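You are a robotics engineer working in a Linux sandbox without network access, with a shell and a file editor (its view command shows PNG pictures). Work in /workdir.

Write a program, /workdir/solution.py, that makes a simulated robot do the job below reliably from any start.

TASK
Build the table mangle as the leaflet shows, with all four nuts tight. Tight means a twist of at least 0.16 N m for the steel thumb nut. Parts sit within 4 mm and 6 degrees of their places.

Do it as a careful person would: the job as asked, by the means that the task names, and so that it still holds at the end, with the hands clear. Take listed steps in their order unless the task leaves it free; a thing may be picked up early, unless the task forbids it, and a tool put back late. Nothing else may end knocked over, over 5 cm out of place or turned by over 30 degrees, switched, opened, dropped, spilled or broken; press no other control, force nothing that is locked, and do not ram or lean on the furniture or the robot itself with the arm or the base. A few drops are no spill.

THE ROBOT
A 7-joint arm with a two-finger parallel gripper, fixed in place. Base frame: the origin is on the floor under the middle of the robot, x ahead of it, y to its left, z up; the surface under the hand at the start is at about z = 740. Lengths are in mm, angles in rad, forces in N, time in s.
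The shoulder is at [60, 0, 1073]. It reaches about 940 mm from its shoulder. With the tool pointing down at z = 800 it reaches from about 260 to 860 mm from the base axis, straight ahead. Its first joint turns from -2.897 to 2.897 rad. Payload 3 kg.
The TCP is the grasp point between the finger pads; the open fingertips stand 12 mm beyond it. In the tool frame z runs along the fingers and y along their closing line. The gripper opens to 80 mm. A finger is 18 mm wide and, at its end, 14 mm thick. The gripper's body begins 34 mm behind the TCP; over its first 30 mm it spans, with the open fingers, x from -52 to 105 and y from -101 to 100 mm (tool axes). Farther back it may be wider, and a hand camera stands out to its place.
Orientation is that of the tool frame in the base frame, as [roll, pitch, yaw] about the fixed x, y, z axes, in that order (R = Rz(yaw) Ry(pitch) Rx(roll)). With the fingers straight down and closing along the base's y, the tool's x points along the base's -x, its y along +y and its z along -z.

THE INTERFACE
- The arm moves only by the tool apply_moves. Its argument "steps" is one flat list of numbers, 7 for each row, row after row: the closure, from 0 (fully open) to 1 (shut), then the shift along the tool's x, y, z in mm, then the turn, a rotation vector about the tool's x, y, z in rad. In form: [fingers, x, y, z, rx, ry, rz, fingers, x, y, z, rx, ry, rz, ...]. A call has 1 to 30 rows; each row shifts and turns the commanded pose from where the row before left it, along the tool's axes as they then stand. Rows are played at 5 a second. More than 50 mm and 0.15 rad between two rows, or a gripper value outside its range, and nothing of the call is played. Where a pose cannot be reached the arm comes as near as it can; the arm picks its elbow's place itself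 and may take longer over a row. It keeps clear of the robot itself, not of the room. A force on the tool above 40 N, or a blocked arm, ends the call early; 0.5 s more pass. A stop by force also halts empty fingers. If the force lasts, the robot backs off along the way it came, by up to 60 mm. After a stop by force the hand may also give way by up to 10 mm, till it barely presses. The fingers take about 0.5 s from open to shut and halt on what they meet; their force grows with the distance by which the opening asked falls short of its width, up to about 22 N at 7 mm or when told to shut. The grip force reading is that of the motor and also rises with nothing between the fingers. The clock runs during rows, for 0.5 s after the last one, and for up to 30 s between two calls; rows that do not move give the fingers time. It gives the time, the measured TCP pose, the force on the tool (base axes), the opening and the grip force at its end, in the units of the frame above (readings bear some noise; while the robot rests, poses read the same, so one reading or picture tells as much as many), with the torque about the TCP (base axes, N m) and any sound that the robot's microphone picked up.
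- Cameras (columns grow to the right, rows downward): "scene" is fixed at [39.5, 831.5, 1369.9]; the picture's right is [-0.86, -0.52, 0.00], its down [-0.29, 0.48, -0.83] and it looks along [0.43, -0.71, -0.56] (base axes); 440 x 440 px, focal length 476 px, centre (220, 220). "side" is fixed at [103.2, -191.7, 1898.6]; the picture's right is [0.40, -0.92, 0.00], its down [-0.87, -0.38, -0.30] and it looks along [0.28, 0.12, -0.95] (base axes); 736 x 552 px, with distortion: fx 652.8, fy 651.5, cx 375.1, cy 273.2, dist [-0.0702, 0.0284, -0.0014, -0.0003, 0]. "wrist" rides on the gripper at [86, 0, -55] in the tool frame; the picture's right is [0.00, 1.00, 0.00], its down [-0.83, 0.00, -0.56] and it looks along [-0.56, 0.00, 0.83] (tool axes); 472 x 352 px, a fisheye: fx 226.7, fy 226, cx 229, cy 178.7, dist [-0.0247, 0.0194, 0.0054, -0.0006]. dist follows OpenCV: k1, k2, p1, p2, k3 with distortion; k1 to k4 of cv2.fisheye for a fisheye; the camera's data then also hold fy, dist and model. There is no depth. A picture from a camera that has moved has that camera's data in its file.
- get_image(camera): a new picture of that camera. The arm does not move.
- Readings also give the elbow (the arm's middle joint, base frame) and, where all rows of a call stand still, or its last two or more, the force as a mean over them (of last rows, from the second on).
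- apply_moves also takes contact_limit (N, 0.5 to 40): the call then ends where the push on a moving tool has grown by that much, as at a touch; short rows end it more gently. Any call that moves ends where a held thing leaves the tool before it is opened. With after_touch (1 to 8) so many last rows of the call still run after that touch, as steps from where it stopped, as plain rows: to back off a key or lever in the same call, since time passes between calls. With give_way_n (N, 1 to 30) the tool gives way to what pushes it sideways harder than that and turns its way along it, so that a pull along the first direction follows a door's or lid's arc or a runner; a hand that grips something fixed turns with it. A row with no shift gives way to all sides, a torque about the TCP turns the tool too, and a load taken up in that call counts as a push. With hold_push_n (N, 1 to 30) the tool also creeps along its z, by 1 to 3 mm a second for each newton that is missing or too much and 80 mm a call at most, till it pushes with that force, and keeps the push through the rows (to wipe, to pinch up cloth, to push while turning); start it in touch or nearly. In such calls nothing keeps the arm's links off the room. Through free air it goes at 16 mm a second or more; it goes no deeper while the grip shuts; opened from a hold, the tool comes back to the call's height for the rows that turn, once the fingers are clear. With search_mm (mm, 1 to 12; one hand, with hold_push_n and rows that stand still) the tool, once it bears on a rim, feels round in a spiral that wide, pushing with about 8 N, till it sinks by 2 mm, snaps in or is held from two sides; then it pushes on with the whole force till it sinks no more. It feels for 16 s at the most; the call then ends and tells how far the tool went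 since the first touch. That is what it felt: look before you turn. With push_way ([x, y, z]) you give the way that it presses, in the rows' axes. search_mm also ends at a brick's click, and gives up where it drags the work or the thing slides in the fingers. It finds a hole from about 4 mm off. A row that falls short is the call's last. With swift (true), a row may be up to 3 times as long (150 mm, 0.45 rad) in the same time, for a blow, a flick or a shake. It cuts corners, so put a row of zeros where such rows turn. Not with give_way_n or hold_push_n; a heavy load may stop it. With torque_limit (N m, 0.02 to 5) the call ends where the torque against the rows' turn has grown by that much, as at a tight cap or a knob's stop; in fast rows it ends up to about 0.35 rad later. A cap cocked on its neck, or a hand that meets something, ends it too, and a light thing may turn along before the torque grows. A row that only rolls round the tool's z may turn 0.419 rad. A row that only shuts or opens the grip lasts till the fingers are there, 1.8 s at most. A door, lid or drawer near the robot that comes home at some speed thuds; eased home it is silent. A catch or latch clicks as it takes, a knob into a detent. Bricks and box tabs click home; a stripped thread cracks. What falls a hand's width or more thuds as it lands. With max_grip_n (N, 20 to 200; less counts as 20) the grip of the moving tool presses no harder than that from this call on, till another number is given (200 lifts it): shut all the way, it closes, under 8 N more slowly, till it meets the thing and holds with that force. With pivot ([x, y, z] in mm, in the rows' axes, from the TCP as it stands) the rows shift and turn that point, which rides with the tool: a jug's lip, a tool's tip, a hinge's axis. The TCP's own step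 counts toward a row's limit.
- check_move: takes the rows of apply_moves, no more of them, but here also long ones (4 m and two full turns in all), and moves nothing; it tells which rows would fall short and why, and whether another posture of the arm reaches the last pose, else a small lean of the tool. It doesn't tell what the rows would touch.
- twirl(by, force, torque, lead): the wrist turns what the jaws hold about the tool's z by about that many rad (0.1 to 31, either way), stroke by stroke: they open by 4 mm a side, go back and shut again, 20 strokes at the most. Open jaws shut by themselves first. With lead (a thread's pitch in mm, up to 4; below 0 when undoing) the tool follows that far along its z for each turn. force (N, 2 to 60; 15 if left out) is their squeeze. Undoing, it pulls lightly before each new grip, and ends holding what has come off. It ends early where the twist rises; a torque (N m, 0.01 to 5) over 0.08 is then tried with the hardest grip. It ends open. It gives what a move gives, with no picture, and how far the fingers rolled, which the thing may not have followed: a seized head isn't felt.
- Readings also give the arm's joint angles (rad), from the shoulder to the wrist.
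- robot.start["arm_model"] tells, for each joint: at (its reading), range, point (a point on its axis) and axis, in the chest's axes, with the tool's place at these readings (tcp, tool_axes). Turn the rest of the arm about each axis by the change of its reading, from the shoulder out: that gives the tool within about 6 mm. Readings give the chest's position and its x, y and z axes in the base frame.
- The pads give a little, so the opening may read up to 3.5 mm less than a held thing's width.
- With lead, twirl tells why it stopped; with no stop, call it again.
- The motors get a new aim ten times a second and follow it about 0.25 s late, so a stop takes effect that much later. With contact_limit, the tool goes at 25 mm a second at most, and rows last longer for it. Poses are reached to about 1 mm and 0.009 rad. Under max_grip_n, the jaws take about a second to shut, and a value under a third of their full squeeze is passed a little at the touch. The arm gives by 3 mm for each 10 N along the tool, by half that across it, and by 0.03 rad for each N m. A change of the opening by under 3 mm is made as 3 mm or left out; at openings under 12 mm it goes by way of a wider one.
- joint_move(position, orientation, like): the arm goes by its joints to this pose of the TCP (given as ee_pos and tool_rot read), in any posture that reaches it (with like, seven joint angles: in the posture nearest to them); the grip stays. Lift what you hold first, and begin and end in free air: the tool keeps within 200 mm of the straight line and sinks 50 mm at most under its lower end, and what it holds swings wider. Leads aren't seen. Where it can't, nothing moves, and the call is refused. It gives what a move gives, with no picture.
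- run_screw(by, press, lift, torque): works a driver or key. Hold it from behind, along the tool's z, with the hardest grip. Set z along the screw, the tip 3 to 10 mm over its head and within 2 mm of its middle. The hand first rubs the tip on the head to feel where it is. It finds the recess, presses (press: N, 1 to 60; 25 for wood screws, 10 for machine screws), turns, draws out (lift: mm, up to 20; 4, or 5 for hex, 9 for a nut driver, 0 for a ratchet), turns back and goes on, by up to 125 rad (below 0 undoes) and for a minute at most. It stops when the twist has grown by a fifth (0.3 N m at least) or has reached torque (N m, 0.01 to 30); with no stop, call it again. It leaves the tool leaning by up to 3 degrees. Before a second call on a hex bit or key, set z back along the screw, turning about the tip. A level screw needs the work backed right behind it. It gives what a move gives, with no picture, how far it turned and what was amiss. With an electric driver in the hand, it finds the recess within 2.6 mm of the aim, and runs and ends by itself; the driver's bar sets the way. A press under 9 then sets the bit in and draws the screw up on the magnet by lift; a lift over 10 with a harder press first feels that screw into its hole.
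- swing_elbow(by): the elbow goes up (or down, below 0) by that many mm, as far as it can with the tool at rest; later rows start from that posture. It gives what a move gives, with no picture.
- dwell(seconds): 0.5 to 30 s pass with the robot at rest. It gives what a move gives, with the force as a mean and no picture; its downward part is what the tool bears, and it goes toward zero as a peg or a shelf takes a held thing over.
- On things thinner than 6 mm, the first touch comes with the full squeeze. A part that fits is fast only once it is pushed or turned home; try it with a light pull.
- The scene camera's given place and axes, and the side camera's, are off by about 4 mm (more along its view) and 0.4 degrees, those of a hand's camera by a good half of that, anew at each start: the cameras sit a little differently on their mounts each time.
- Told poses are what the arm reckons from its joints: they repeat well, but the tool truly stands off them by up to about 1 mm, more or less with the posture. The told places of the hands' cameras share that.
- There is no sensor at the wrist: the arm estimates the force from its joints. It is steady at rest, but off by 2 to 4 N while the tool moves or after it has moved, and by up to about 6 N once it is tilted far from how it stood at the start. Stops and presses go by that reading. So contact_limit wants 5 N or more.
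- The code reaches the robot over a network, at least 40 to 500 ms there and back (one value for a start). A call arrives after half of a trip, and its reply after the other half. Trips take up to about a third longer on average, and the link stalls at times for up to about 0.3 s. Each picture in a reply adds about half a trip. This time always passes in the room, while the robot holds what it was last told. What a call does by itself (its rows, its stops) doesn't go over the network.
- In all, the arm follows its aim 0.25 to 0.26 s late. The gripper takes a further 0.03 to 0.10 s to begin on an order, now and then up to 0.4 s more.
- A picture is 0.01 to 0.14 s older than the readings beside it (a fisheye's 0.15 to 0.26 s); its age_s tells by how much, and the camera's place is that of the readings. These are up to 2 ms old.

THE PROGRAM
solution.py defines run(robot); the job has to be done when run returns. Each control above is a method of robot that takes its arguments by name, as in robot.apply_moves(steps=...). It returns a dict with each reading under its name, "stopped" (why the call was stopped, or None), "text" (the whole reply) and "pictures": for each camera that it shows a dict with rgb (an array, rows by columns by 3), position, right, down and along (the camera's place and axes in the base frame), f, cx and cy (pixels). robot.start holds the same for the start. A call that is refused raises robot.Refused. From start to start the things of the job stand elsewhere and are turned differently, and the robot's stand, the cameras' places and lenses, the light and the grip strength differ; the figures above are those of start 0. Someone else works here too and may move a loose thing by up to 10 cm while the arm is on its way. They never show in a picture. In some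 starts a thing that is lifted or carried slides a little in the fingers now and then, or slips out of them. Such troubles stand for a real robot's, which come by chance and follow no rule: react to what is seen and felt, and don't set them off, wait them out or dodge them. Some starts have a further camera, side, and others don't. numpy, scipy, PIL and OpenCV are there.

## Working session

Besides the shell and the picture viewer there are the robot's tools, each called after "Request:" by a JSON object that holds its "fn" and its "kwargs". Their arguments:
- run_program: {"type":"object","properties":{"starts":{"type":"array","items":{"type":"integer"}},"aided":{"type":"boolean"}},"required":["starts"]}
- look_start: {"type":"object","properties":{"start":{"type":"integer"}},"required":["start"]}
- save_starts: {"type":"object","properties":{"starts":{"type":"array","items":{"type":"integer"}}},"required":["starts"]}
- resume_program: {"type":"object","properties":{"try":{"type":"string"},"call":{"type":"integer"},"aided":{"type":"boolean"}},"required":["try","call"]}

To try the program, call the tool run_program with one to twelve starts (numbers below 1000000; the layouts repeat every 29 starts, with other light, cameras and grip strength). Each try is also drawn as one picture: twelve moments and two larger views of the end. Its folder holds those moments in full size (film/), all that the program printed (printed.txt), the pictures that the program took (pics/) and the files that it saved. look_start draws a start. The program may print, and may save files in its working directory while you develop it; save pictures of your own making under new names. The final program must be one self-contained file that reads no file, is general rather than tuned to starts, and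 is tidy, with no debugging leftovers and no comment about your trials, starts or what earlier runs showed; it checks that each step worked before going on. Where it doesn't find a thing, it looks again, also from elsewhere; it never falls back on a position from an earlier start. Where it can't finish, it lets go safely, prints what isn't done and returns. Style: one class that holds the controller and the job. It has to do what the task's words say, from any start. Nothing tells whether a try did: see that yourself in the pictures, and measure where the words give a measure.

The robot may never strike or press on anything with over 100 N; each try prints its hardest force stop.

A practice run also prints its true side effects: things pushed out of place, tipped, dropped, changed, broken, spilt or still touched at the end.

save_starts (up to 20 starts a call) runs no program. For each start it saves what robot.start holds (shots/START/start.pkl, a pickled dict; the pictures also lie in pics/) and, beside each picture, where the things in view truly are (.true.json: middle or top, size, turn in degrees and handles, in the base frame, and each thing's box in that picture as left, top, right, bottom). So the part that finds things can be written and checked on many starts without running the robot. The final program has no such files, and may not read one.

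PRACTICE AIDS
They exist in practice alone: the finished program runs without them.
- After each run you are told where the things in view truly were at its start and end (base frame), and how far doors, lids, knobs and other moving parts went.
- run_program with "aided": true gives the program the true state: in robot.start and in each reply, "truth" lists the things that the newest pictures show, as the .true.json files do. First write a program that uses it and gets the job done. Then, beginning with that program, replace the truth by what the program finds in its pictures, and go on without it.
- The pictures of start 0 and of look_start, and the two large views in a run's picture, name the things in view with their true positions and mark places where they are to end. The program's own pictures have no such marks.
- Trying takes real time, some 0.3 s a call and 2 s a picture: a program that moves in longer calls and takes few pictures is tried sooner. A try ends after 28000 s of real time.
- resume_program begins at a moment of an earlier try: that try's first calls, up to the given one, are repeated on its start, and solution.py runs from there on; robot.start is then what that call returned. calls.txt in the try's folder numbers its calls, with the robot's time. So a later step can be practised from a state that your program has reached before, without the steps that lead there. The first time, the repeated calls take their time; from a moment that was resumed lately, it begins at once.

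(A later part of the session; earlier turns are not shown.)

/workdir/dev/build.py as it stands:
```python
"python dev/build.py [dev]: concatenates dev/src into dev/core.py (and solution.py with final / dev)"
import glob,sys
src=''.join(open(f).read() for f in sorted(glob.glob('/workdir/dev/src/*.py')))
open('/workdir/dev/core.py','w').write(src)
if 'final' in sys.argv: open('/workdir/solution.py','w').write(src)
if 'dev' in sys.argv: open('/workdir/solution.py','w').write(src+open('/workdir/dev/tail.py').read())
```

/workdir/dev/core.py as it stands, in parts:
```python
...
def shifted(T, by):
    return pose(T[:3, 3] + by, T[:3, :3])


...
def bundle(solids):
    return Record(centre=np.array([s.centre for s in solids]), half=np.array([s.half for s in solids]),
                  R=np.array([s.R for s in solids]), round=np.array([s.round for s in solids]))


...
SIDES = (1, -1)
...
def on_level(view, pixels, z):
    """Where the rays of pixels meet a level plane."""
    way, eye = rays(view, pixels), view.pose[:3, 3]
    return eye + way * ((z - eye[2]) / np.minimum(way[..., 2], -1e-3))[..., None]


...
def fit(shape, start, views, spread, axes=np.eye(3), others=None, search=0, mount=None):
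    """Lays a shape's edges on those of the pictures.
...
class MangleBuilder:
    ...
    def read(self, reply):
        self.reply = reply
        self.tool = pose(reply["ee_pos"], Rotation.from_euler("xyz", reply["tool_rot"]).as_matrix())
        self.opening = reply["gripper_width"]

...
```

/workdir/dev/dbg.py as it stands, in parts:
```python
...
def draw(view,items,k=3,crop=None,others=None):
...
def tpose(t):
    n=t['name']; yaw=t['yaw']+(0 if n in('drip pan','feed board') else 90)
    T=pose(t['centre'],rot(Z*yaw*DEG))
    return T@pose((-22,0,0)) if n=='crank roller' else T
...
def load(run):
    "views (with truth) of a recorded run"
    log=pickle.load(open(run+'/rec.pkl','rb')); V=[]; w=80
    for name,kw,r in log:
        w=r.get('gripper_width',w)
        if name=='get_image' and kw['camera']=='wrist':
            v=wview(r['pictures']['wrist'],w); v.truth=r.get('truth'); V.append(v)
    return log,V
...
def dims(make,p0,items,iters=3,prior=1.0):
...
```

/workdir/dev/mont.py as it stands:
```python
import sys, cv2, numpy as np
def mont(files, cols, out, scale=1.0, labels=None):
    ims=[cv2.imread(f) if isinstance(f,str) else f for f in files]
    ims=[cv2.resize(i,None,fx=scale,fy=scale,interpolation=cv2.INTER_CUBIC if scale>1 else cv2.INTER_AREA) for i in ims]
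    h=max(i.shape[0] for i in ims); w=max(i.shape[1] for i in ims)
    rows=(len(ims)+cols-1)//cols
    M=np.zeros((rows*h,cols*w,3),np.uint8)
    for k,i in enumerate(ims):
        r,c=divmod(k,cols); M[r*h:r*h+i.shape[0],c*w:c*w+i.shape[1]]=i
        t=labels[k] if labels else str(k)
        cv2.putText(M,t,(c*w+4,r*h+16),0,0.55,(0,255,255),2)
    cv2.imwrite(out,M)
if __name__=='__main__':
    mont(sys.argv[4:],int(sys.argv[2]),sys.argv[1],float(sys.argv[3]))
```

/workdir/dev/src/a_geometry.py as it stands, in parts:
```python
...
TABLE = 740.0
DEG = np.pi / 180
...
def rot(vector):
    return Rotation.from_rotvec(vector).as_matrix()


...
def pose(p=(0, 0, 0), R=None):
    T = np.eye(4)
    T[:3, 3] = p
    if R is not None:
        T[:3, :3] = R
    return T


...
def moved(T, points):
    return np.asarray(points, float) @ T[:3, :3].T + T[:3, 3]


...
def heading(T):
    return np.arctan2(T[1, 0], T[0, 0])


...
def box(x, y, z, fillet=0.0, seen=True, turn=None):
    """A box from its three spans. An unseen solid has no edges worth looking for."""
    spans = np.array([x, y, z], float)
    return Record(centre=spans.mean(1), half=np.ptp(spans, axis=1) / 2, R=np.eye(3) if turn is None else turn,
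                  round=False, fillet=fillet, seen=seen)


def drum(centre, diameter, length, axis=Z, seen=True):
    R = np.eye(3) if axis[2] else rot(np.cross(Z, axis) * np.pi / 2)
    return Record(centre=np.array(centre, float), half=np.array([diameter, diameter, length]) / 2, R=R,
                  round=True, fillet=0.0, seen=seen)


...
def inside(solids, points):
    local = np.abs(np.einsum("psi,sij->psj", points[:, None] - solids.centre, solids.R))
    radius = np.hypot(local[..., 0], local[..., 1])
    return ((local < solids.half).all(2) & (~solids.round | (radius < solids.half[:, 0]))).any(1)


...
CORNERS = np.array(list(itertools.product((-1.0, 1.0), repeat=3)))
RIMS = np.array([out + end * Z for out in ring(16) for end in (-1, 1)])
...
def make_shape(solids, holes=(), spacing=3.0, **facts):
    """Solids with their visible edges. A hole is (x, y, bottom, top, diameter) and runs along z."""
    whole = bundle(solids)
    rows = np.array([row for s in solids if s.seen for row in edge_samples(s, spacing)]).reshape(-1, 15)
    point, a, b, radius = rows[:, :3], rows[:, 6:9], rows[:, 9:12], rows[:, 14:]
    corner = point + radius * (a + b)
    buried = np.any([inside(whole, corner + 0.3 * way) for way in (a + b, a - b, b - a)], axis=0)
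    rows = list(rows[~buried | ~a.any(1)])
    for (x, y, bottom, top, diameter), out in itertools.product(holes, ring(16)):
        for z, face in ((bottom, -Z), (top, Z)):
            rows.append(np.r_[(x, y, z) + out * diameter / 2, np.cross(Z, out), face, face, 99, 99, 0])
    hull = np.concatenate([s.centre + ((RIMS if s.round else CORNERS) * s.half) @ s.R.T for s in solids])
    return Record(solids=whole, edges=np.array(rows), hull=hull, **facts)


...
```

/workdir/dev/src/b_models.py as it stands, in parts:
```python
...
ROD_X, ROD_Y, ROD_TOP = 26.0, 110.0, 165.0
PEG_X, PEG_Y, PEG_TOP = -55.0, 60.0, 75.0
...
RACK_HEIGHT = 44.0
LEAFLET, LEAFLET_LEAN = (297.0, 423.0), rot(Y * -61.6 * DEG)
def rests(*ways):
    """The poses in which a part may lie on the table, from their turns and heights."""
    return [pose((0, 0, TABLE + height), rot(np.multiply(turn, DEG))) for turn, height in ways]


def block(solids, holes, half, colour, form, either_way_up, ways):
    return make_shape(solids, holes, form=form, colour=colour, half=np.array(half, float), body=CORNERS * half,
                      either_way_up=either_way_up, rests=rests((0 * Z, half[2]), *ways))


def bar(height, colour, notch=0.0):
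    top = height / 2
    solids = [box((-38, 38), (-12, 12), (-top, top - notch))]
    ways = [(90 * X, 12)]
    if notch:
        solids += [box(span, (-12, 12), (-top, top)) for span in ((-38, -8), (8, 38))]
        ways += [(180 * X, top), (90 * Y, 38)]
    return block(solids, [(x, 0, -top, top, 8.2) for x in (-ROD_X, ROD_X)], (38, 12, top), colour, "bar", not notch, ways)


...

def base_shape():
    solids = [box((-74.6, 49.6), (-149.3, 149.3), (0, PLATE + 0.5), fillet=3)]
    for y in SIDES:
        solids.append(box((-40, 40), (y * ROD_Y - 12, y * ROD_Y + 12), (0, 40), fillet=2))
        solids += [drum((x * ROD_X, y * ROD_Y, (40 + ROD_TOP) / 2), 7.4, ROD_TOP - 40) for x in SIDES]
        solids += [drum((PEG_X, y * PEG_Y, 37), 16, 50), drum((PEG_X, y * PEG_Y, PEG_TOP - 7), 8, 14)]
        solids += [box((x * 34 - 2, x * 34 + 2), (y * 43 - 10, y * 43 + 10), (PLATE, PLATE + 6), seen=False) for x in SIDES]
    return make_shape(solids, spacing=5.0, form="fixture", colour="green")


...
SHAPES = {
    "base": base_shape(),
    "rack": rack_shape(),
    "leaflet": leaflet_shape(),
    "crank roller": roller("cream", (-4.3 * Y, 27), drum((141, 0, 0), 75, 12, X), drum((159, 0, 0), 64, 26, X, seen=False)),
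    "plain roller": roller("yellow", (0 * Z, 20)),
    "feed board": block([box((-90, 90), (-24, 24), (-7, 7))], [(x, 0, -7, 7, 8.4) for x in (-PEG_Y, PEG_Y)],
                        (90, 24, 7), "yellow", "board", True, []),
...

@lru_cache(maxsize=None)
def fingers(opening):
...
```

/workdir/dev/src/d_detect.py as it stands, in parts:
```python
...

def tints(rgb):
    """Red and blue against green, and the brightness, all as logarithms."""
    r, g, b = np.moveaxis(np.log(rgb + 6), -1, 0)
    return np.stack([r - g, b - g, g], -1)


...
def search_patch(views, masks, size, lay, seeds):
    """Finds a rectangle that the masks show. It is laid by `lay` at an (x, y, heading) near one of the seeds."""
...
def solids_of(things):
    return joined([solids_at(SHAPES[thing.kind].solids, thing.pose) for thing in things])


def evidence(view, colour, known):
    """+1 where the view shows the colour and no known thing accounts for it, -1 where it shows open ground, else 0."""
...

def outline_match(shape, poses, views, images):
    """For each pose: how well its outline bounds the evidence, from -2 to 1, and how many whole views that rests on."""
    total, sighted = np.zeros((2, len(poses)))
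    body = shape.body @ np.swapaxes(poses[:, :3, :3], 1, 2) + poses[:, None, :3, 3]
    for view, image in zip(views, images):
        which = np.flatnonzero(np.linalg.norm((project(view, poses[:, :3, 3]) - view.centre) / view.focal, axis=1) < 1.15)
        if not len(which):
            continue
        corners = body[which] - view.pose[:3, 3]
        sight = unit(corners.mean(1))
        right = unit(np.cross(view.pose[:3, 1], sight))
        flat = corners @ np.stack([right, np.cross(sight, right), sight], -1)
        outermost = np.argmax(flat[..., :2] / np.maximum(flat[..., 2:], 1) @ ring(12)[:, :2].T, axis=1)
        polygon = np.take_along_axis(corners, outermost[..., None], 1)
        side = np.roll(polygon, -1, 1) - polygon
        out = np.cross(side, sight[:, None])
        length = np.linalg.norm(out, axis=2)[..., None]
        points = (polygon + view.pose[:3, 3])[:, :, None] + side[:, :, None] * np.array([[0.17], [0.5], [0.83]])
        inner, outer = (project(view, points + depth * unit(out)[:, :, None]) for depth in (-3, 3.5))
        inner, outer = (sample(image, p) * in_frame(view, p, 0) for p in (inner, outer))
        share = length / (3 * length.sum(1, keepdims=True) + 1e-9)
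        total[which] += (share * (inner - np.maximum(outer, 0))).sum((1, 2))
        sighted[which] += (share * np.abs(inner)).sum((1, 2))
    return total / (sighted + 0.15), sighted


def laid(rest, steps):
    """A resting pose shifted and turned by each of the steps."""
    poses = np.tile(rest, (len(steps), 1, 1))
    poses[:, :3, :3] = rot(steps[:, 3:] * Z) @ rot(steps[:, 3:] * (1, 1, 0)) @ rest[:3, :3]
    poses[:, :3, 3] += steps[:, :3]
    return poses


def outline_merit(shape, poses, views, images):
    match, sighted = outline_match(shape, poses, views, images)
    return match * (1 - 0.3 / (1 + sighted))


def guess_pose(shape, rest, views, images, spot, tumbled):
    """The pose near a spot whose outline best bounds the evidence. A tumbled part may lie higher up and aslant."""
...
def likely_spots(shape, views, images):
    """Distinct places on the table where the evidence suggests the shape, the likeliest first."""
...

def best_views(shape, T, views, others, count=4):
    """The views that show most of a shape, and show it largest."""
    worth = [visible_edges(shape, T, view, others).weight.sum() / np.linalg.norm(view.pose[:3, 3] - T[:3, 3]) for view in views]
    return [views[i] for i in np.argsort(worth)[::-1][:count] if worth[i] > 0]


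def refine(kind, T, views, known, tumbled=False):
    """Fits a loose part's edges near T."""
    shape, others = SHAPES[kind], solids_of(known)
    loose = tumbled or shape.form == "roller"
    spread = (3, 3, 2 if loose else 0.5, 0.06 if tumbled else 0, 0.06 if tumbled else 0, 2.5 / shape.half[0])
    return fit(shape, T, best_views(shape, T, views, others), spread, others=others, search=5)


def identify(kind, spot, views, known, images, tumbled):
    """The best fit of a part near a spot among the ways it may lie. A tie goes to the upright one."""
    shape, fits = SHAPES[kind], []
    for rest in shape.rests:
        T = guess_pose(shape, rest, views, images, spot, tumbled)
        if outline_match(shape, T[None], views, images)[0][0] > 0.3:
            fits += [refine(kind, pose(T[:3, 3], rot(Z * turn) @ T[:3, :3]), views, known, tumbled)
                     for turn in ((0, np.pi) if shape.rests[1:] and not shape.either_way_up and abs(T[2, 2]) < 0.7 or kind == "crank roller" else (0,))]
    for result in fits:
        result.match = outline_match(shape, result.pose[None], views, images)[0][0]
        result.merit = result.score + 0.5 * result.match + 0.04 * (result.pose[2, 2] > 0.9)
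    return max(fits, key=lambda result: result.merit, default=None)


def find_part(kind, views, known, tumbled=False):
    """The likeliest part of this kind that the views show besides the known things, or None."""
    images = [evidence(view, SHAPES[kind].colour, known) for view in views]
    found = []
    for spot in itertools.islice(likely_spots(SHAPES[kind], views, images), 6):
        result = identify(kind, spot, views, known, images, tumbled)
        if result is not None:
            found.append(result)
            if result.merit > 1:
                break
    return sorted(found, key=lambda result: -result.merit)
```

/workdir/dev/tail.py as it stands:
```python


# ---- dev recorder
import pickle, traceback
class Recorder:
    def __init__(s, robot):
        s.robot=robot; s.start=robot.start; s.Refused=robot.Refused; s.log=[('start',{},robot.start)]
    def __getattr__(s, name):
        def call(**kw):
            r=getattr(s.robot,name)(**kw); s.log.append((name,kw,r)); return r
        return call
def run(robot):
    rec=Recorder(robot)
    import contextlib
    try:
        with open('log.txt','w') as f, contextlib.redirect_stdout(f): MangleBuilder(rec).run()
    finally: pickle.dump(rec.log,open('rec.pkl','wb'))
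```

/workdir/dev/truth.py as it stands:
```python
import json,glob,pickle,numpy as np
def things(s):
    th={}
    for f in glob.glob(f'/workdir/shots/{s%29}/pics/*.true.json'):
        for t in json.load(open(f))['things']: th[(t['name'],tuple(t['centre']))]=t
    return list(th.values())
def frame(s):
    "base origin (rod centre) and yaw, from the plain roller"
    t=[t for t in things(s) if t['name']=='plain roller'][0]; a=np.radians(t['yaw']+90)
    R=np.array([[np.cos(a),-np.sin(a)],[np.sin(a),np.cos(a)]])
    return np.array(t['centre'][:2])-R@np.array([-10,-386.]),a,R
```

View /workdir/view/a.png

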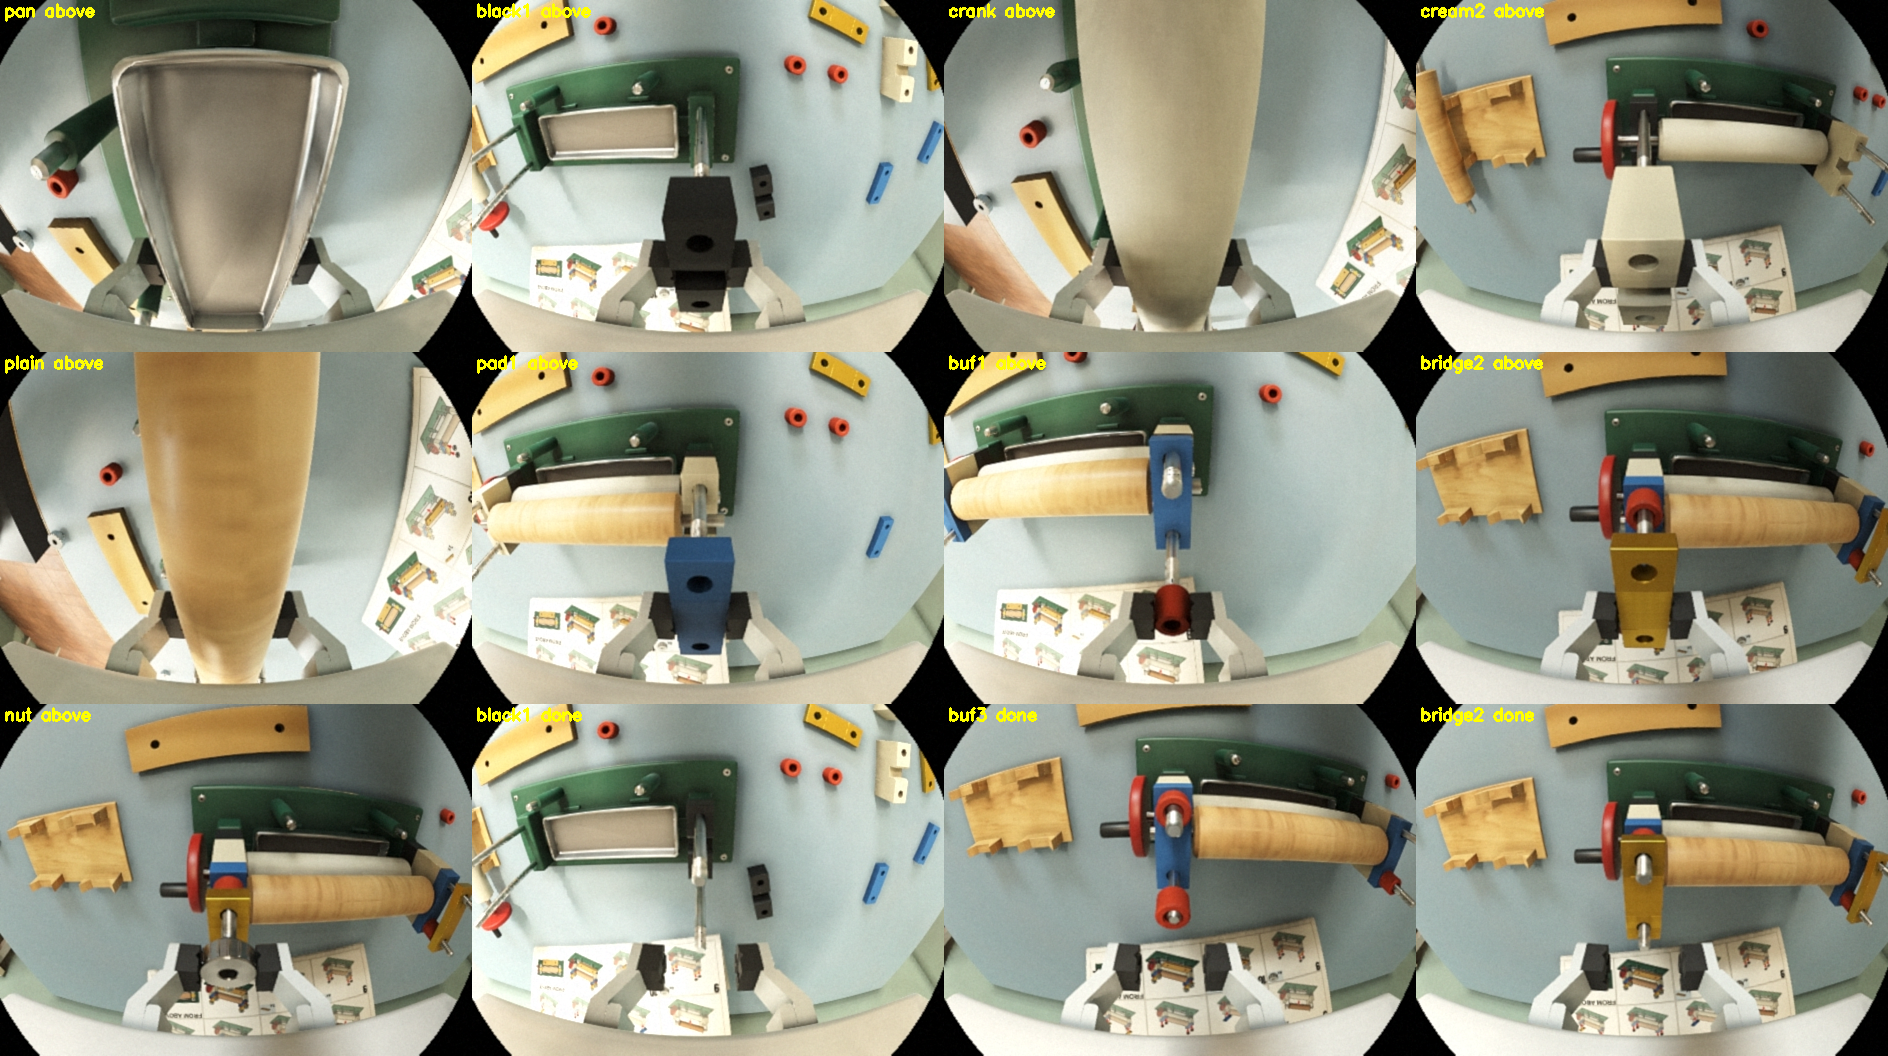

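```bash
cd /workdir; python - <<'E'
p='dev/src/a_geometry.py'; s=open(p).read()
s=s.replace('''    return Record(solids=whole, edges=np.array(rows), hull=hull, **facts)''','''    return Record(solids=whole, edges=np.array(rows), hull=hull, **facts)''')
open(p,'w').write(s)
p='dev/src/b_models.py'; s=open(p).read()
s=s.replace('''def block(solids, holes, half, colour, form, either_way_up, ways):
    return make_shape(solids, holes, form=form, colour=colour, half=np.array(half, float), body=CORNERS * half,
                      either_way_up=either_way_up, rests=rests((0 * Z, half[2]), *ways))
''','''def part(form, colour, half, solids, holes, lies, grip, either_way_up=True):
    """A part of the kit. `body` outlines its coloured bulk; `grip` is where the TCP holds it for building."""
    body = {"collar": RIMS, "roller": RIMS[:, ::-1]}.get(form, CORNERS) * half
    if colour == "steel":  # steel flanks only mirror the table
        body = body[body[:, 2] > 0]
    return make_shape(solids, holes, 2.0 if form == "collar" else 3.0, form=form, colour=colour, half=np.array(half, float),
                      body=body, rests=rests(*lies), grip=np.array(grip, float), either_way_up=either_way_up)
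''')
a=s.index('def bar('); b=s.index('def base_shape')
s=s[:a]+'''def bar(colour, height, notch, grip):
    top = height / 2
    solids = [box((-38, 38), (-12, 12), (-top, top - notch))]
    lies = [(0 * Z, top), (90 * X, 12)]
    if notch:
        solids += [box(span, (-12, 12), (-top, top)) for span in ((-38, -8), (8, 38))]
        lies += [(180 * X, top), (90 * Y, 38)]
    holes = [(x, 0, -top, top, 8.2) for x in (-ROD_X, ROD_X)]
    return part("bar", colour, (38, 12, top), solids, holes, lies, Z * (grip - top), not notch)


def collar(colour, diameter, height, bore, grip):
    radius, top = diameter / 2, height / 2
    return part("collar", colour, (radius, radius, top), [drum((0, 0, 0), diameter, height)], [(0, 0, -top, top, bore)],
                [(0 * Z, top), (90 * X, radius)], Z * (grip - top))


def slab(form, colour, half, holes, grip):
    return part(form, colour, half, [box(*np.outer(half, (-1, 1)))], holes, [(0 * Z, half[2])], Z * (grip - half[2]), form != "pan")


def roller(colour, on_table, *crank):
    """Held a little off its middle, a roller shows one end to the hand's camera."""
    solids = [drum((0, 0, 0), 40, 190, X), drum((0, 0, 0), 11.8, 255, X), *crank]
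    return part("roller", colour, (95, 20, 20), solids, [], [(0 * Z, RACK_HEIGHT), on_table], (12, 0, -2))


'''+s[b:]
a=s.index('    "feed board"'); b=s.index('@lru_cache')
s=s[:a]+'''    "feed board": slab("board", "yellow", (90, 24, 7), [(x, 0, -7, 7, 8.4) for x in (-PEG_Y, PEG_Y)], 18.4),
    "drip pan": slab("pan", "steel", (85, 30, 9), [], 14),
    "pressure pad": bar("blue", 14, 0, 14),
    "brass bridge": bar("yellow", 10, 0, 14),
    "red buffer": collar("red", 19.6, 17.6, 8.2, 16),
    "cream bearing": bar("cream", 40, 13, 26),
    "black bearing": bar("black", 24, 12, 18),
    "thumb nut": collar("steel", 26, 14, 8.5, 14),
}


def seats(kind, height, xs=(0,), ys=(0,), turn=0):
    return [Record(kind=kind, pose=pose((x, y, height), rot(Z * turn * DEG))) for y in ys for x in xs]


RODS, ENDS = (-ROD_X, ROD_X), (ROD_Y, -ROD_Y)
STEPS = [  # the leaflet's steps, with each part's place on the base
    *seats("black bearing", 52, ys=ENDS), *seats("drip pan", 21, turn=90), *seats("crank roller", 58, turn=-90),
    *seats("cream bearing", 85, ys=ENDS), *seats("plain roller", 98, turn=90), *seats("pressure pad", 112, ys=ENDS),
    *seats("red buffer", 128, RODS, ENDS), *seats("brass bridge", 142, ys=ENDS), *seats("thumb nut", 154, RODS, ENDS),
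    *seats("feed board", 69, xs=(PEG_X,), turn=90)]


'''+s[b:]
open(p,'w').write(s)
p='dev/src/d_detect.py'; s=open(p).read()
a=s.index('def refine')
s=s[:a]+'''def refine(kind, T, views, known, tumbled=False):
    """Fits a loose part's edges near T. The result's merit is near 1 for a real part and lower for a false one."""
    shape, others = SHAPES[kind], solids_of(known)
    lean = 0.06 if tumbled else 0.01 * (shape.form == "roller")
    spread = (3, 3, 2 if lean else 0.5, lean, lean, 2.5 / shape.half[0])
    result = fit(shape, T, best_views(shape, T, views, others), spread, others=others, search=5)
    match = outline_match(shape, result.pose[None], views, [evidence(view, shape.colour, known) for view in views])[0][0]
    buried = inside(solids_of([thing for thing in known if thing.kind != "drip pan"]), result.pose[None, :3, 3])[0]
    result.merit = result.score * result.count / (result.count + 15) + 0.5 * match - buried
    result.tumbled = tumbled
    return result


def identify(kind, spot, views, known, images, tumbled):
    """The best fit of a part near a spot among the ways it may lie, or None. A tie goes to the upright one."""
    shape, fits = SHAPES[kind], []
    for rest in shape.rests:
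        T = guess_pose(shape, rest, views, images, spot, tumbled)
        two_ways = kind == "crank roller" or not shape.either_way_up and abs(rest[2, 1]) > 0.9
        if outline_match(shape, T[None], views, images)[0][0] > 0.3:
            fits += [refine(kind, pose(T[:3, 3], rot(Z * turn) @ T[:3, :3]), views, known, tumbled)
                     for turn in (0, np.pi)[:1 + two_ways]]
    return max(fits, key=lambda result: result.merit + 0.04 * (result.pose[2, 2] > 0.9), default=None)


def find_part(kind, views, known, tumbled=False):
    """The likeliest part of this kind that the views show besides the known things, or None."""
    images = [evidence(view, SHAPES[kind].colour, known) for view in views]
    best = Record(merit=REAL, pose=None)
    for spot in itertools.islice(likely_spots(SHAPES[kind], views, images), 6):
        result = identify(kind, spot, views, known, images, tumbled)
        if result is not None and result.merit > best.merit:
            best = result
        if best.merit > REAL + 0.12:
            break
    return None if best.pose is None else best
'''
s=s.replace('''def tints(rgb):''','''REAL = 0.8  # the least merit of a part that counts as seen


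def tints(rgb):''')
open(p,'w').write(s)
E
cat > dev/t8.py <<'E'
from dbg import *
D=pickle.load(open('/tmp/cal.pkl','rb'))
N={'crank roller':1,'plain roller':1,'feed board':1,'drip pan':1,'pressure pad':2,'brass bridge':2,'red buffer':4,'cream bearing':2,'black bearing':2,'thumb nut':4}
def leaflet(vs,B):
    g=np.random.default_rng(0); P=moved(B,g.uniform((80,-400,0),(400,400,0),(1500,3))); seeds=np.c_[P[:,:2],heading(B)+g.uniform(-.6,.6,1500)]
    T,m=search_patch(vs,[v.colours['paper'] for v in vs],LEAFLET,pose((0,0,TABLE),LEAFLET_LEAN)@pose((148.5,0,0)),seeds)
    return fit(SHAPES['leaflet'],T,vs,(10,10,0,0,0,.03),search=12)
res=[]
for k in map(int,sys.argv[1:]):
    s,V,B,st=D[k]; t0=time.time()
    vs=[v for v in V if v.tool[2,3]>995]
    known=[Record(kind='base',pose=B),Record(kind='leaflet',pose=leaflet(vs,B).pose)]
    out=''
    for kind,n in N.items():
        out+=' | '+kind.split()[0]
        for i in range(n+1):
            t=time.time(); r=find_part(kind,vs,known)
            if not r:
                if i<n: out+=' NONE'
                break
            tr=[tpose(t) for t in TR.things(s) if t['name']==kind]
            e=min(np.linalg.norm(r.pose[:3,3]-T[:3,3]) for T in tr) if tr else 0
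            out+=' %s%.2f'%('EXTRA' if i==n else '',r.merit)+('(e%.0f)'%e if e>3.5 else '')+('(up%.0f)'%r.pose[2,2] if r.pose[2,2]<.9 else '')
            if i<n: known.append(Record(kind=kind,pose=r.pose))
            if kind=='crank roller' and i==0: known.append(Record(kind='rack',pose=r.pose))
    print(s,out,'%.0fs'%(time.time()-t0))
    pickle.dump(known,open('/tmp/known%d.pkl'%k,'wb'))
E
python dev/build.py; python dev/t8.py 7 0 1 2 > /tmp/o1 & python dev/t8.py 3 4 5 6 > /tmp/o2; wait; cat /tmp/o1 /tmp/o2
```

```text
201  | crank 1.20 | plain 0.81(e346) | feed NONE | drip 0.95 | pressure 1.30 1.23 | brass 1.27 1.27 | red 1.10 1.03 1.03 1.04 | cream 1.19 1.21 | black 1.13 1.09 | thumb 1.03 0.97 0.94 0.95 61s
200  | crank 1.02 EXTRA0.92(e111) | plain NONE | feed 1.21 | drip NONE | pressure 1.32 1.33 | brass 1.31 1.31 | red 1.15 1.20 1.12 1.17 | cream 1.15 1.19 | black 1.09 1.08 | thumb 0.97 1.06 1.04 0.98 48s
209  | crank 0.96(e26) | plain NONE | feed 0.83(e26) | drip 1.13 | pressure 1.27 1.21 | brass 1.24 1.25 | red 1.09 1.10 1.04 1.08 | cream 1.07 1.15 | black 1.11 1.14 | thumb 1.08 1.03 0.97 0.93 43s
213  | crank 1.12 EXTRA0.81(e113) | plain NONE | feed 1.23 | drip 0.83(e12) | pressure 1.32 1.33 | brass 1.25 1.30 | red 1.18 1.16 1.12 1.06 | cream 0.93 1.17 | black 1.12 1.14 | thumb 1.08 NONE 46s
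214  | crank 1.08 | plain NONE | feed NONE | drip 0.90(e75) EXTRA1.10 | pressure 1.28 1.23 | brass 1.23 1.29 | red 1.12 1.08 1.05 1.03 | cream 1.25 1.16 | black 1.06 1.03 | thumb 1.00 0.91 0.90 NONE 59s
216  | crank 1.11 | plain 0.94 | feed 1.24 | drip NONE | pressure 1.25 1.14 | brass 1.24 0.93 | red 1.00 1.03 1.02 0.94 | cream 1.13 0.98 | black 0.95 1.00 | thumb 1.05 1.01 0.96 NONE 64s
223  | crank 1.15 | plain NONE | feed 1.17 | drip 0.99(e4) | pressure 1.26 1.26 | brass 1.17 1.27 | red 1.05 1.20 1.13 1.20 | cream 1.03(e4) 1.21 | black 1.16 1.08 | thumb 1.07 1.02 1.07 0.88 46s
225  | crank 1.23 | plain 1.06 | feed 1.29 | drip 1.06 | pressure 1.36 1.35 | brass 1.35 1.28 | red 1.17 1.17 1.06 1.06 | cream 1.27 1.17 | black 1.06(up0) 1.17 | thumb 1.13 1.08 0.99 0.86 61s
```

```bash
cd /workdir; python - <<'E'
p='dev/src/d_detect.py'; s=open(p).read()
s=s.replace('def outline_match(shape, poses, views, images):','def outline_match(shape, poses, views, images, margin=3.0):')
s=s.replace('for depth in (-3, 3.5))','for depth in (-margin, margin))')
a=s.index('def outline_merit'); b=s.index('def best_views')
s=s[:a]+'''def ranked(shape, rest, steps, views, images, coarseness):
    """The steps in the order of how well they lay the shape on the evidence."""
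    match, sighted = outline_match(shape, laid(rest, steps), views, images, 3 + coarseness * 0.55 * (shape.half[1] - 3))
    return steps[np.argsort(-match * (1 - 0.5 / (1 + sighted)))]


def guess_pose(shape, rest, views, images, spot, tumbled):
    """The pose near a spot whose outline best bounds the evidence. A tumbled part may lie higher up and aslant."""
    draws, (length, width, _) = np.random.default_rng(0), shape.half
    spread = np.array([0.2 * length + 2, 0.3 * width + 2, 8 * tumbled, 0.3 * tumbled, 0.3 * tumbled, 0.6 * width / length])
    steps = np.tile(spot + (0, 0, 12 * tumbled, 0, 0, 0), (600 if tumbled else 160, 1))
    steps[::2, 5] = draws.uniform(0, 2 * np.pi, len(steps) // 2)
    for coarseness in np.geomspace(1.2, 0.15, 9 if tumbled else 6):
        noise = draws.normal(0, coarseness, steps.shape) * spread
        noise[:, :3] = np.einsum("nij,nj->ni", rot(steps[:, 3:] * Z), noise[:, :3])
        best = ranked(shape, rest, np.r_[steps[::10], steps + noise], views, images, min(coarseness, 1))[:8]
        steps = np.repeat(best, 30 if tumbled else 10, 0)
    return laid(rest, best)[0]


def likely_spots(shape, views, images):
    """Distinct places on the table, with headings, where the evidence suggests the shape; the likeliest first."""
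    draws, seeds = np.random.default_rng(0), []
    for view, image in zip(views, images):
        fresh = cv2.erode(((image > 0) & view.over_table).astype(np.uint8), np.ones((2, 2)))
        _, labels, stats, _ = cv2.connectedComponentsWithStats(fresh)
        for label in np.flatnonzero(stats[1:, cv2.CC_STAT_AREA] >= 8) + 1:
            points = on_level(view, draws.choice(np.argwhere(labels == label), 100)[:, ::-1], shape.rests[0][2, 3])
            distance = np.median(np.linalg.norm(points - view.pose[:3, 3], axis=1))
            area = stats[label, cv2.CC_STAT_AREA] * (distance / view.focal[0]) ** 2
            if distance < 650 and area > 0.4 * shape.half[0] * shape.half[1]:
                x, y = np.linalg.eigh(np.cov(points[:, :2].T))[1][:, 1]
                turns = np.arctan2(y, x) + draws.normal(0, 1, 100) * np.resize((0.1, 2), 100)
                slide = draws.uniform(-1, 1, 100) * (shape.half[0] - shape.half[1]) * np.resize((0.2, 0.8, 0.8), 100)
                points = np.where(np.resize((True, False, False), (100, 1)), points.mean(0), points)
                seeds += list(np.c_[points[:, :2] + slide[:, None] * np.c_[np.cos(turns), np.sin(turns)], np.zeros((100, 3)), turns])
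    spots = ranked(shape, shape.rests[0], draws.permutation(seeds)[:4000], views, images, 1) if seeds else []
    while len(spots):
        yield spots[0]
        spots = spots[np.linalg.norm(spots[:, :2] - spots[0, :2], axis=1) > 0.4 * shape.half[0] + 12]


'''+s[b:]
s=s.replace('0.04 * (result.pose[2, 2] > 0.9)','0.08 * (result.pose[2, 2] > 0.9)')
s=s.replace('best.merit > REAL + 0.12','best.merit > REAL + 0.25')
open(p,'w').write(s)
E
python dev/build.py; export OMP_NUM_THREADS=1 OPENBLAS_NUM_THREADS=1; python dev/t8.py 7 0 1 2 > /tmp/o1 & python dev/t8.py 3 4 5 6 > /tmp/o2; wait; cat /tmp/o1 /tmp/o2
```

```text
201  | crank 1.18 | plain 1.08 | feed 1.24 | drip 0.93 | pressure 1.30 1.22 | brass 1.27 1.27 | red 1.10 1.04 1.03 1.02 | cream 1.18 1.21 | black 1.09 1.12 | thumb 1.04 0.96 0.94 NONE 47s
200  | crank 1.02 EXTRA0.90(e111) | plain NONE | feed 1.21 | drip NONE | pressure 1.33 1.31 | brass 1.31 1.31 | red 1.19 1.15 1.12 1.17 | cream 1.16 1.18 | black 1.08 1.08 | thumb 1.06 1.04 0.99 0.97 43s
209  | crank 1.17 | plain NONE | feed 1.32 | drip 1.13 | pressure 1.27 1.21 | brass 1.25 1.24 | red 1.09 1.09 1.08 1.04 | cream 1.14 1.05 | black 1.11 1.14 | thumb 1.07 1.03 0.98 0.94 51s
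213  | crank 1.12 | plain NONE | feed 1.23 | drip 0.83(e12) | pressure 1.33 1.32 | brass 1.30 1.25 | red 1.17 1.16 1.11 1.07 | cream 1.17 NONE | black 1.13 1.12 | thumb 1.08 NONE 30s
214  | crank 1.07 | plain NONE | feed 1.21 | drip NONE | pressure 1.28 1.23 | brass 1.29 1.23 | red 1.12 1.08 1.06 1.04 | cream 1.25 1.14 | black 1.06 1.03 | thumb 0.99 0.91 NONE 46s
216  | crank 1.08 | plain 0.94 | feed 1.24 | drip NONE | pressure 1.25 1.14 | brass 1.24 0.93 | red 1.03 1.02 1.01 0.94 | cream 1.13 0.98 | black 1.00 0.95 | thumb 1.03 1.00 0.95 NONE 66s
223  | crank 1.14 | plain NONE | feed 1.18 | drip 0.99 | pressure 1.26 1.27 | brass 1.27 1.16 | red 1.05 1.13 1.20 1.19 | cream 1.20 1.03(e4) | black 1.15 1.07 | thumb 1.07 1.05 1.02 0.88 49s
225  | crank 1.22 | plain 1.05 | feed 1.29 | drip 1.06 | pressure 1.35 1.36 | brass 1.35 1.28 EXTRA0.83(e646) | red 1.16 1.06 1.17 1.05 | cream 1.26 1.13 | black 1.17 1.21 | thumb 1.13 1.09 0.99 0.85 54s
```

```bash
cd /workdir; cat > dev/t9.py <<'E'
from dbg import *
D=pickle.load(open('/tmp/cal.pkl','rb')); ims=[]
for k,(s,V,B,st) in enumerate(D):
    vs=[v for v in V if v.tool[2,3]>995]; K=pickle.load(open('/tmp/known%d.pkl'%k,'rb')); out=''
    for kind in ('plain roller','drip pan'):
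        known=[t for t in K[:4 if kind[0]=='p' else 6] if t.kind!=kind]
        T=[tpose(t) for t in TR.things(s) if t['name']==kind][0]
        r=refine(kind,T,vs,known); images=[evidence(v,SHAPES[kind].colour,known) for v in vs]
        m,n=outline_match(SHAPES[kind],r.pose[None],vs,images)
        sp=[np.linalg.norm(q[:2]-T[:2,3]).round() for q in itertools.islice(likely_spots(SHAPES[kind],vs,images),6)]
        out+=' | %s merit %.2f score %.2f n %d match %.2f sighted %.1f spots %s'%(kind,r.merit,r.score,r.count,m[0],n[0],np.array(sp))
        if k in(0,3):
            for v in best_views(SHAPES[kind],T,vs,None,2):
                e=evidence(v,SHAPES[kind].colour,known); ims+=[draw(v,[(SHAPES[kind],r.pose)],1),cv2.cvtColor((e*127+128).astype(np.uint8),cv2.COLOR_GRAY2BGR)]
    print(s,out)
mont(ims,4,'view/a.png',.9)
E
python dev/t9.py
```

```text
200  | plain roller merit 0.67 score 0.72 n 716 match -0.08 sighted 2.4 spots [ 49. 328.  13. 385. 504. 279.] | drip pan merit 0.57 score 0.52 n 176 match 0.18 sighted 0.9 spots [  3. 402. 325. 940. 912. 477.]
209  | plain roller merit 0.87 score 0.76 n 636 match 0.26 sighted 3.3 spots [346.   8.  66.  75. 402. 447.] | drip pan merit 1.13 score 0.74 n 313 match 0.85 sighted 2.4 spots [  3. 256. 202. 323. 311.  77.]
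213  | plain roller merit 0.61 score 0.78 n 727 match -0.32 sighted 2.2 spots [  7.  82. 372. 436.  67. 327.] | drip pan merit 0.80 score 0.69 n 240 match 0.31 sighted 1.6 spots [ 12.  72. 138.  55.  84. 118.]
214  | plain roller merit 0.74 score 0.64 n 657 match 0.21 sighted 2.1 spots [  7. 318.  72. 431. 248. 364.] | drip pan merit 1.16 score 0.82 n 191 match 0.80 sighted 1.2 spots [  5. 330. 880. 904. 923. 835.]
216  | plain roller merit 0.94 score 0.74 n 625 match 0.43 sighted 3.1 spots [  7. 319.  70. 134. 285.  78.] | drip pan merit 0.65 score 0.51 n 293 match 0.33 sighted 1.8 spots [268.  14. 186. 255.  64. 209.]
223  | plain roller merit 0.96 score 0.77 n 571 match 0.42 sighted 1.8 spots [239.  18. 243.  63. 172.  87.] | drip pan merit 0.99 score 0.74 n 177 match 0.62 sighted 1.4 spots [ 16. 178. 234. 109. 202.  58.]
225  | plain roller merit 1.05 score 0.81 n 616 match 0.53 sighted 3.4 spots [351.   6.  56.  83. 298.  69.] | drip pan merit 1.06 score 0.71 n 278 match 0.76 sighted 2.0 spots [  14.  375.  392.   76.  334. 1029.]
201  | plain roller merit 1.08 score 0.73 n 620 match 0.72 sighted 2.0 spots [  9. 323. 337. 350. 370. 370.] | drip pan merit 0.93 score 0.70 n 297 match 0.54 sighted 2.4 spots [ 14. 236.  87. 203.  67. 239.]
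```

View /workdir/view/a.png

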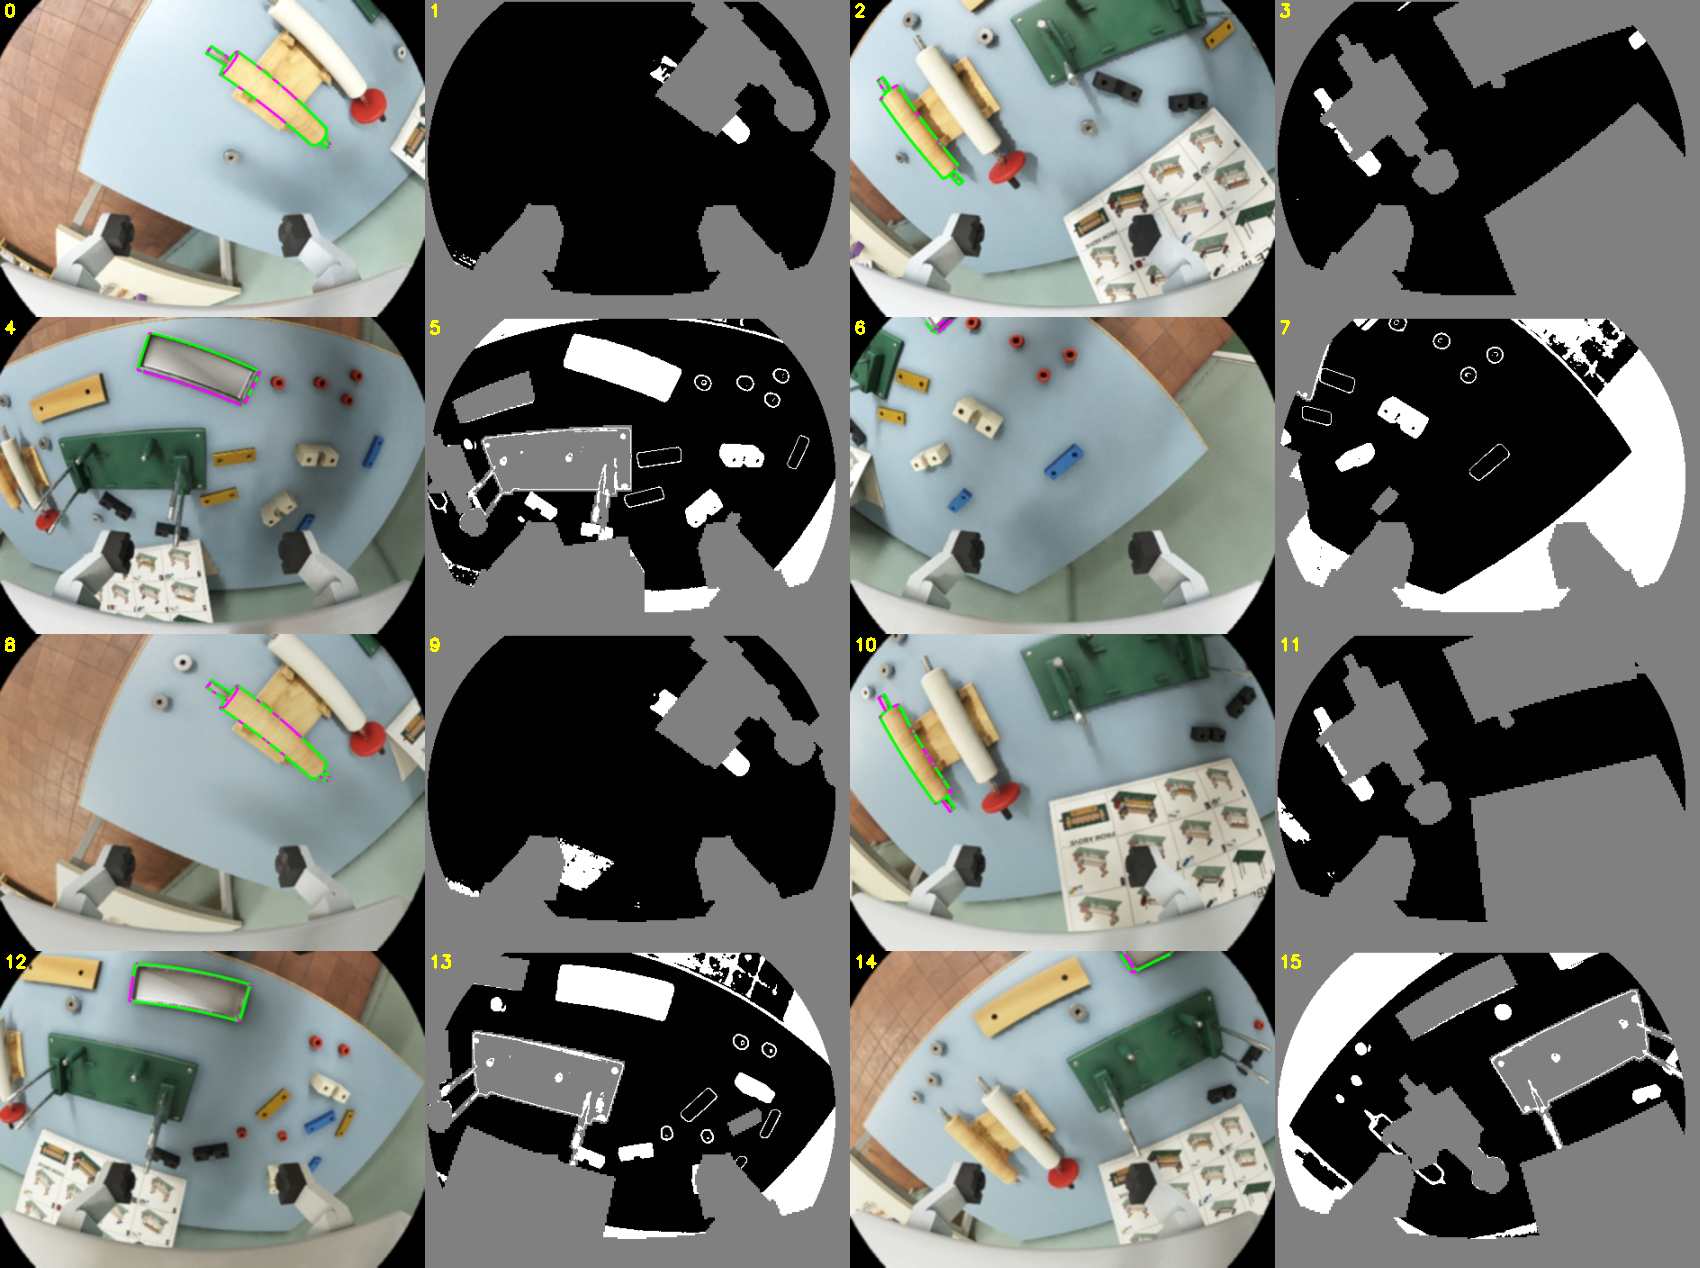

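```bash
cd /workdir; cat > dev/t10.py <<'E'
from dbg import *
D=pickle.load(open('/tmp/cal.pkl','rb')); ims=[]; P=[];Nn=[]
for k,(s,V,B,st) in enumerate(D):
    K=pickle.load(open('/tmp/known%d.pkl'%k,'rb'))
    T=[tpose(t) for t in TR.things(s) if t['name']=='drip pan'][0]; oth=solids_of([t for t in K if t.kind not in('drip pan','thumb nut')])
    P.append([best_views(SHAPES['drip pan'],T,V,oth,4),T,np.array((1.5,1.5,.3,0,0,.01)),oth])
    for t in K:
        if t.kind=='thumb nut':
            vs=[v for v in best_views(SHAPES['thumb nut'],t.pose,V,oth,4) if np.linalg.norm(v.pose[:3,3]-t.pose[:3,3])<260]
            if len(vs)>1: Nn.append([vs,shifted(t.pose,(0,0,747-t.pose[2,3])),np.array((1,1,.1,0,0,0)),oth])
def nut(p): return make_shape([drum((0,0,(p[1]-14)/2),p[0],p[1])],[(0,0,-7,p[1]-7,p[2])],2.03)
def pan(p):
    l,w,h,fl,fw,fz=p
    s=make_shape([box((-l,l),(-w,w),(h-1,h)),box((-fl,fl),(-fw,fw),(fz-1,fz))],spacing=3.03); s.edges=s.edges[(s.edges[:,8]>.9)|(s.edges[:,11]>.9)]
    s.edges[:,6:9]=s.edges[:,9:12]=Z; s.edges[:,12:14]=99
    s.solids=bundle([box((-l,l),(y*(w-2),y*w),(-9,h-.5)) for y in SIDES]+[box((x*(l-2),x*l),(-w,w),(-9,h-.5)) for x in SIDES]); return s
print(len(Nn)); q=dims(nut,np.array((26,14,8.5)),Nn,4,2)
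p=dims(pan,np.array((84.5,29.5,9,82,27,-7.)),P,8,2)
for it in P[:8]:
    v=it[0][0]; ims.append(draw(v,[(pan(p),it[1])],2,200))
for it in Nn[:4]: ims.append(draw(it[0][0],[(nut(q),it[1])],6,66))
mont(ims,4,'view/a.png')
E
python dev/t10.py
```

```text
12
[25.89 14.58  7.92] score 0.540
[25.82 14.97  7.61] score 0.581
[25.77 15.26  7.42] score 0.600
[25.73 15.46  7.31] score 0.609
[84.52 29.51  8.93 82.01 27.1  -7.11] score 0.628
[84.49 29.51  8.9  81.97 27.17 -7.11] score 0.632
[84.47 29.51  8.87 81.97 27.24 -7.12] score 0.635
[84.47 29.49  8.84 81.93 27.27 -7.04] score 0.636
[84.48 29.46  8.81 81.88 27.28 -6.92] score 0.637
[84.48 29.44  8.79 81.79 27.28 -6.79] score 0.638
[84.47 29.39  8.77 81.62 27.27 -6.62] score 0.639
[84.42 29.29  8.75 81.43 27.25 -6.43] score 0.644
```

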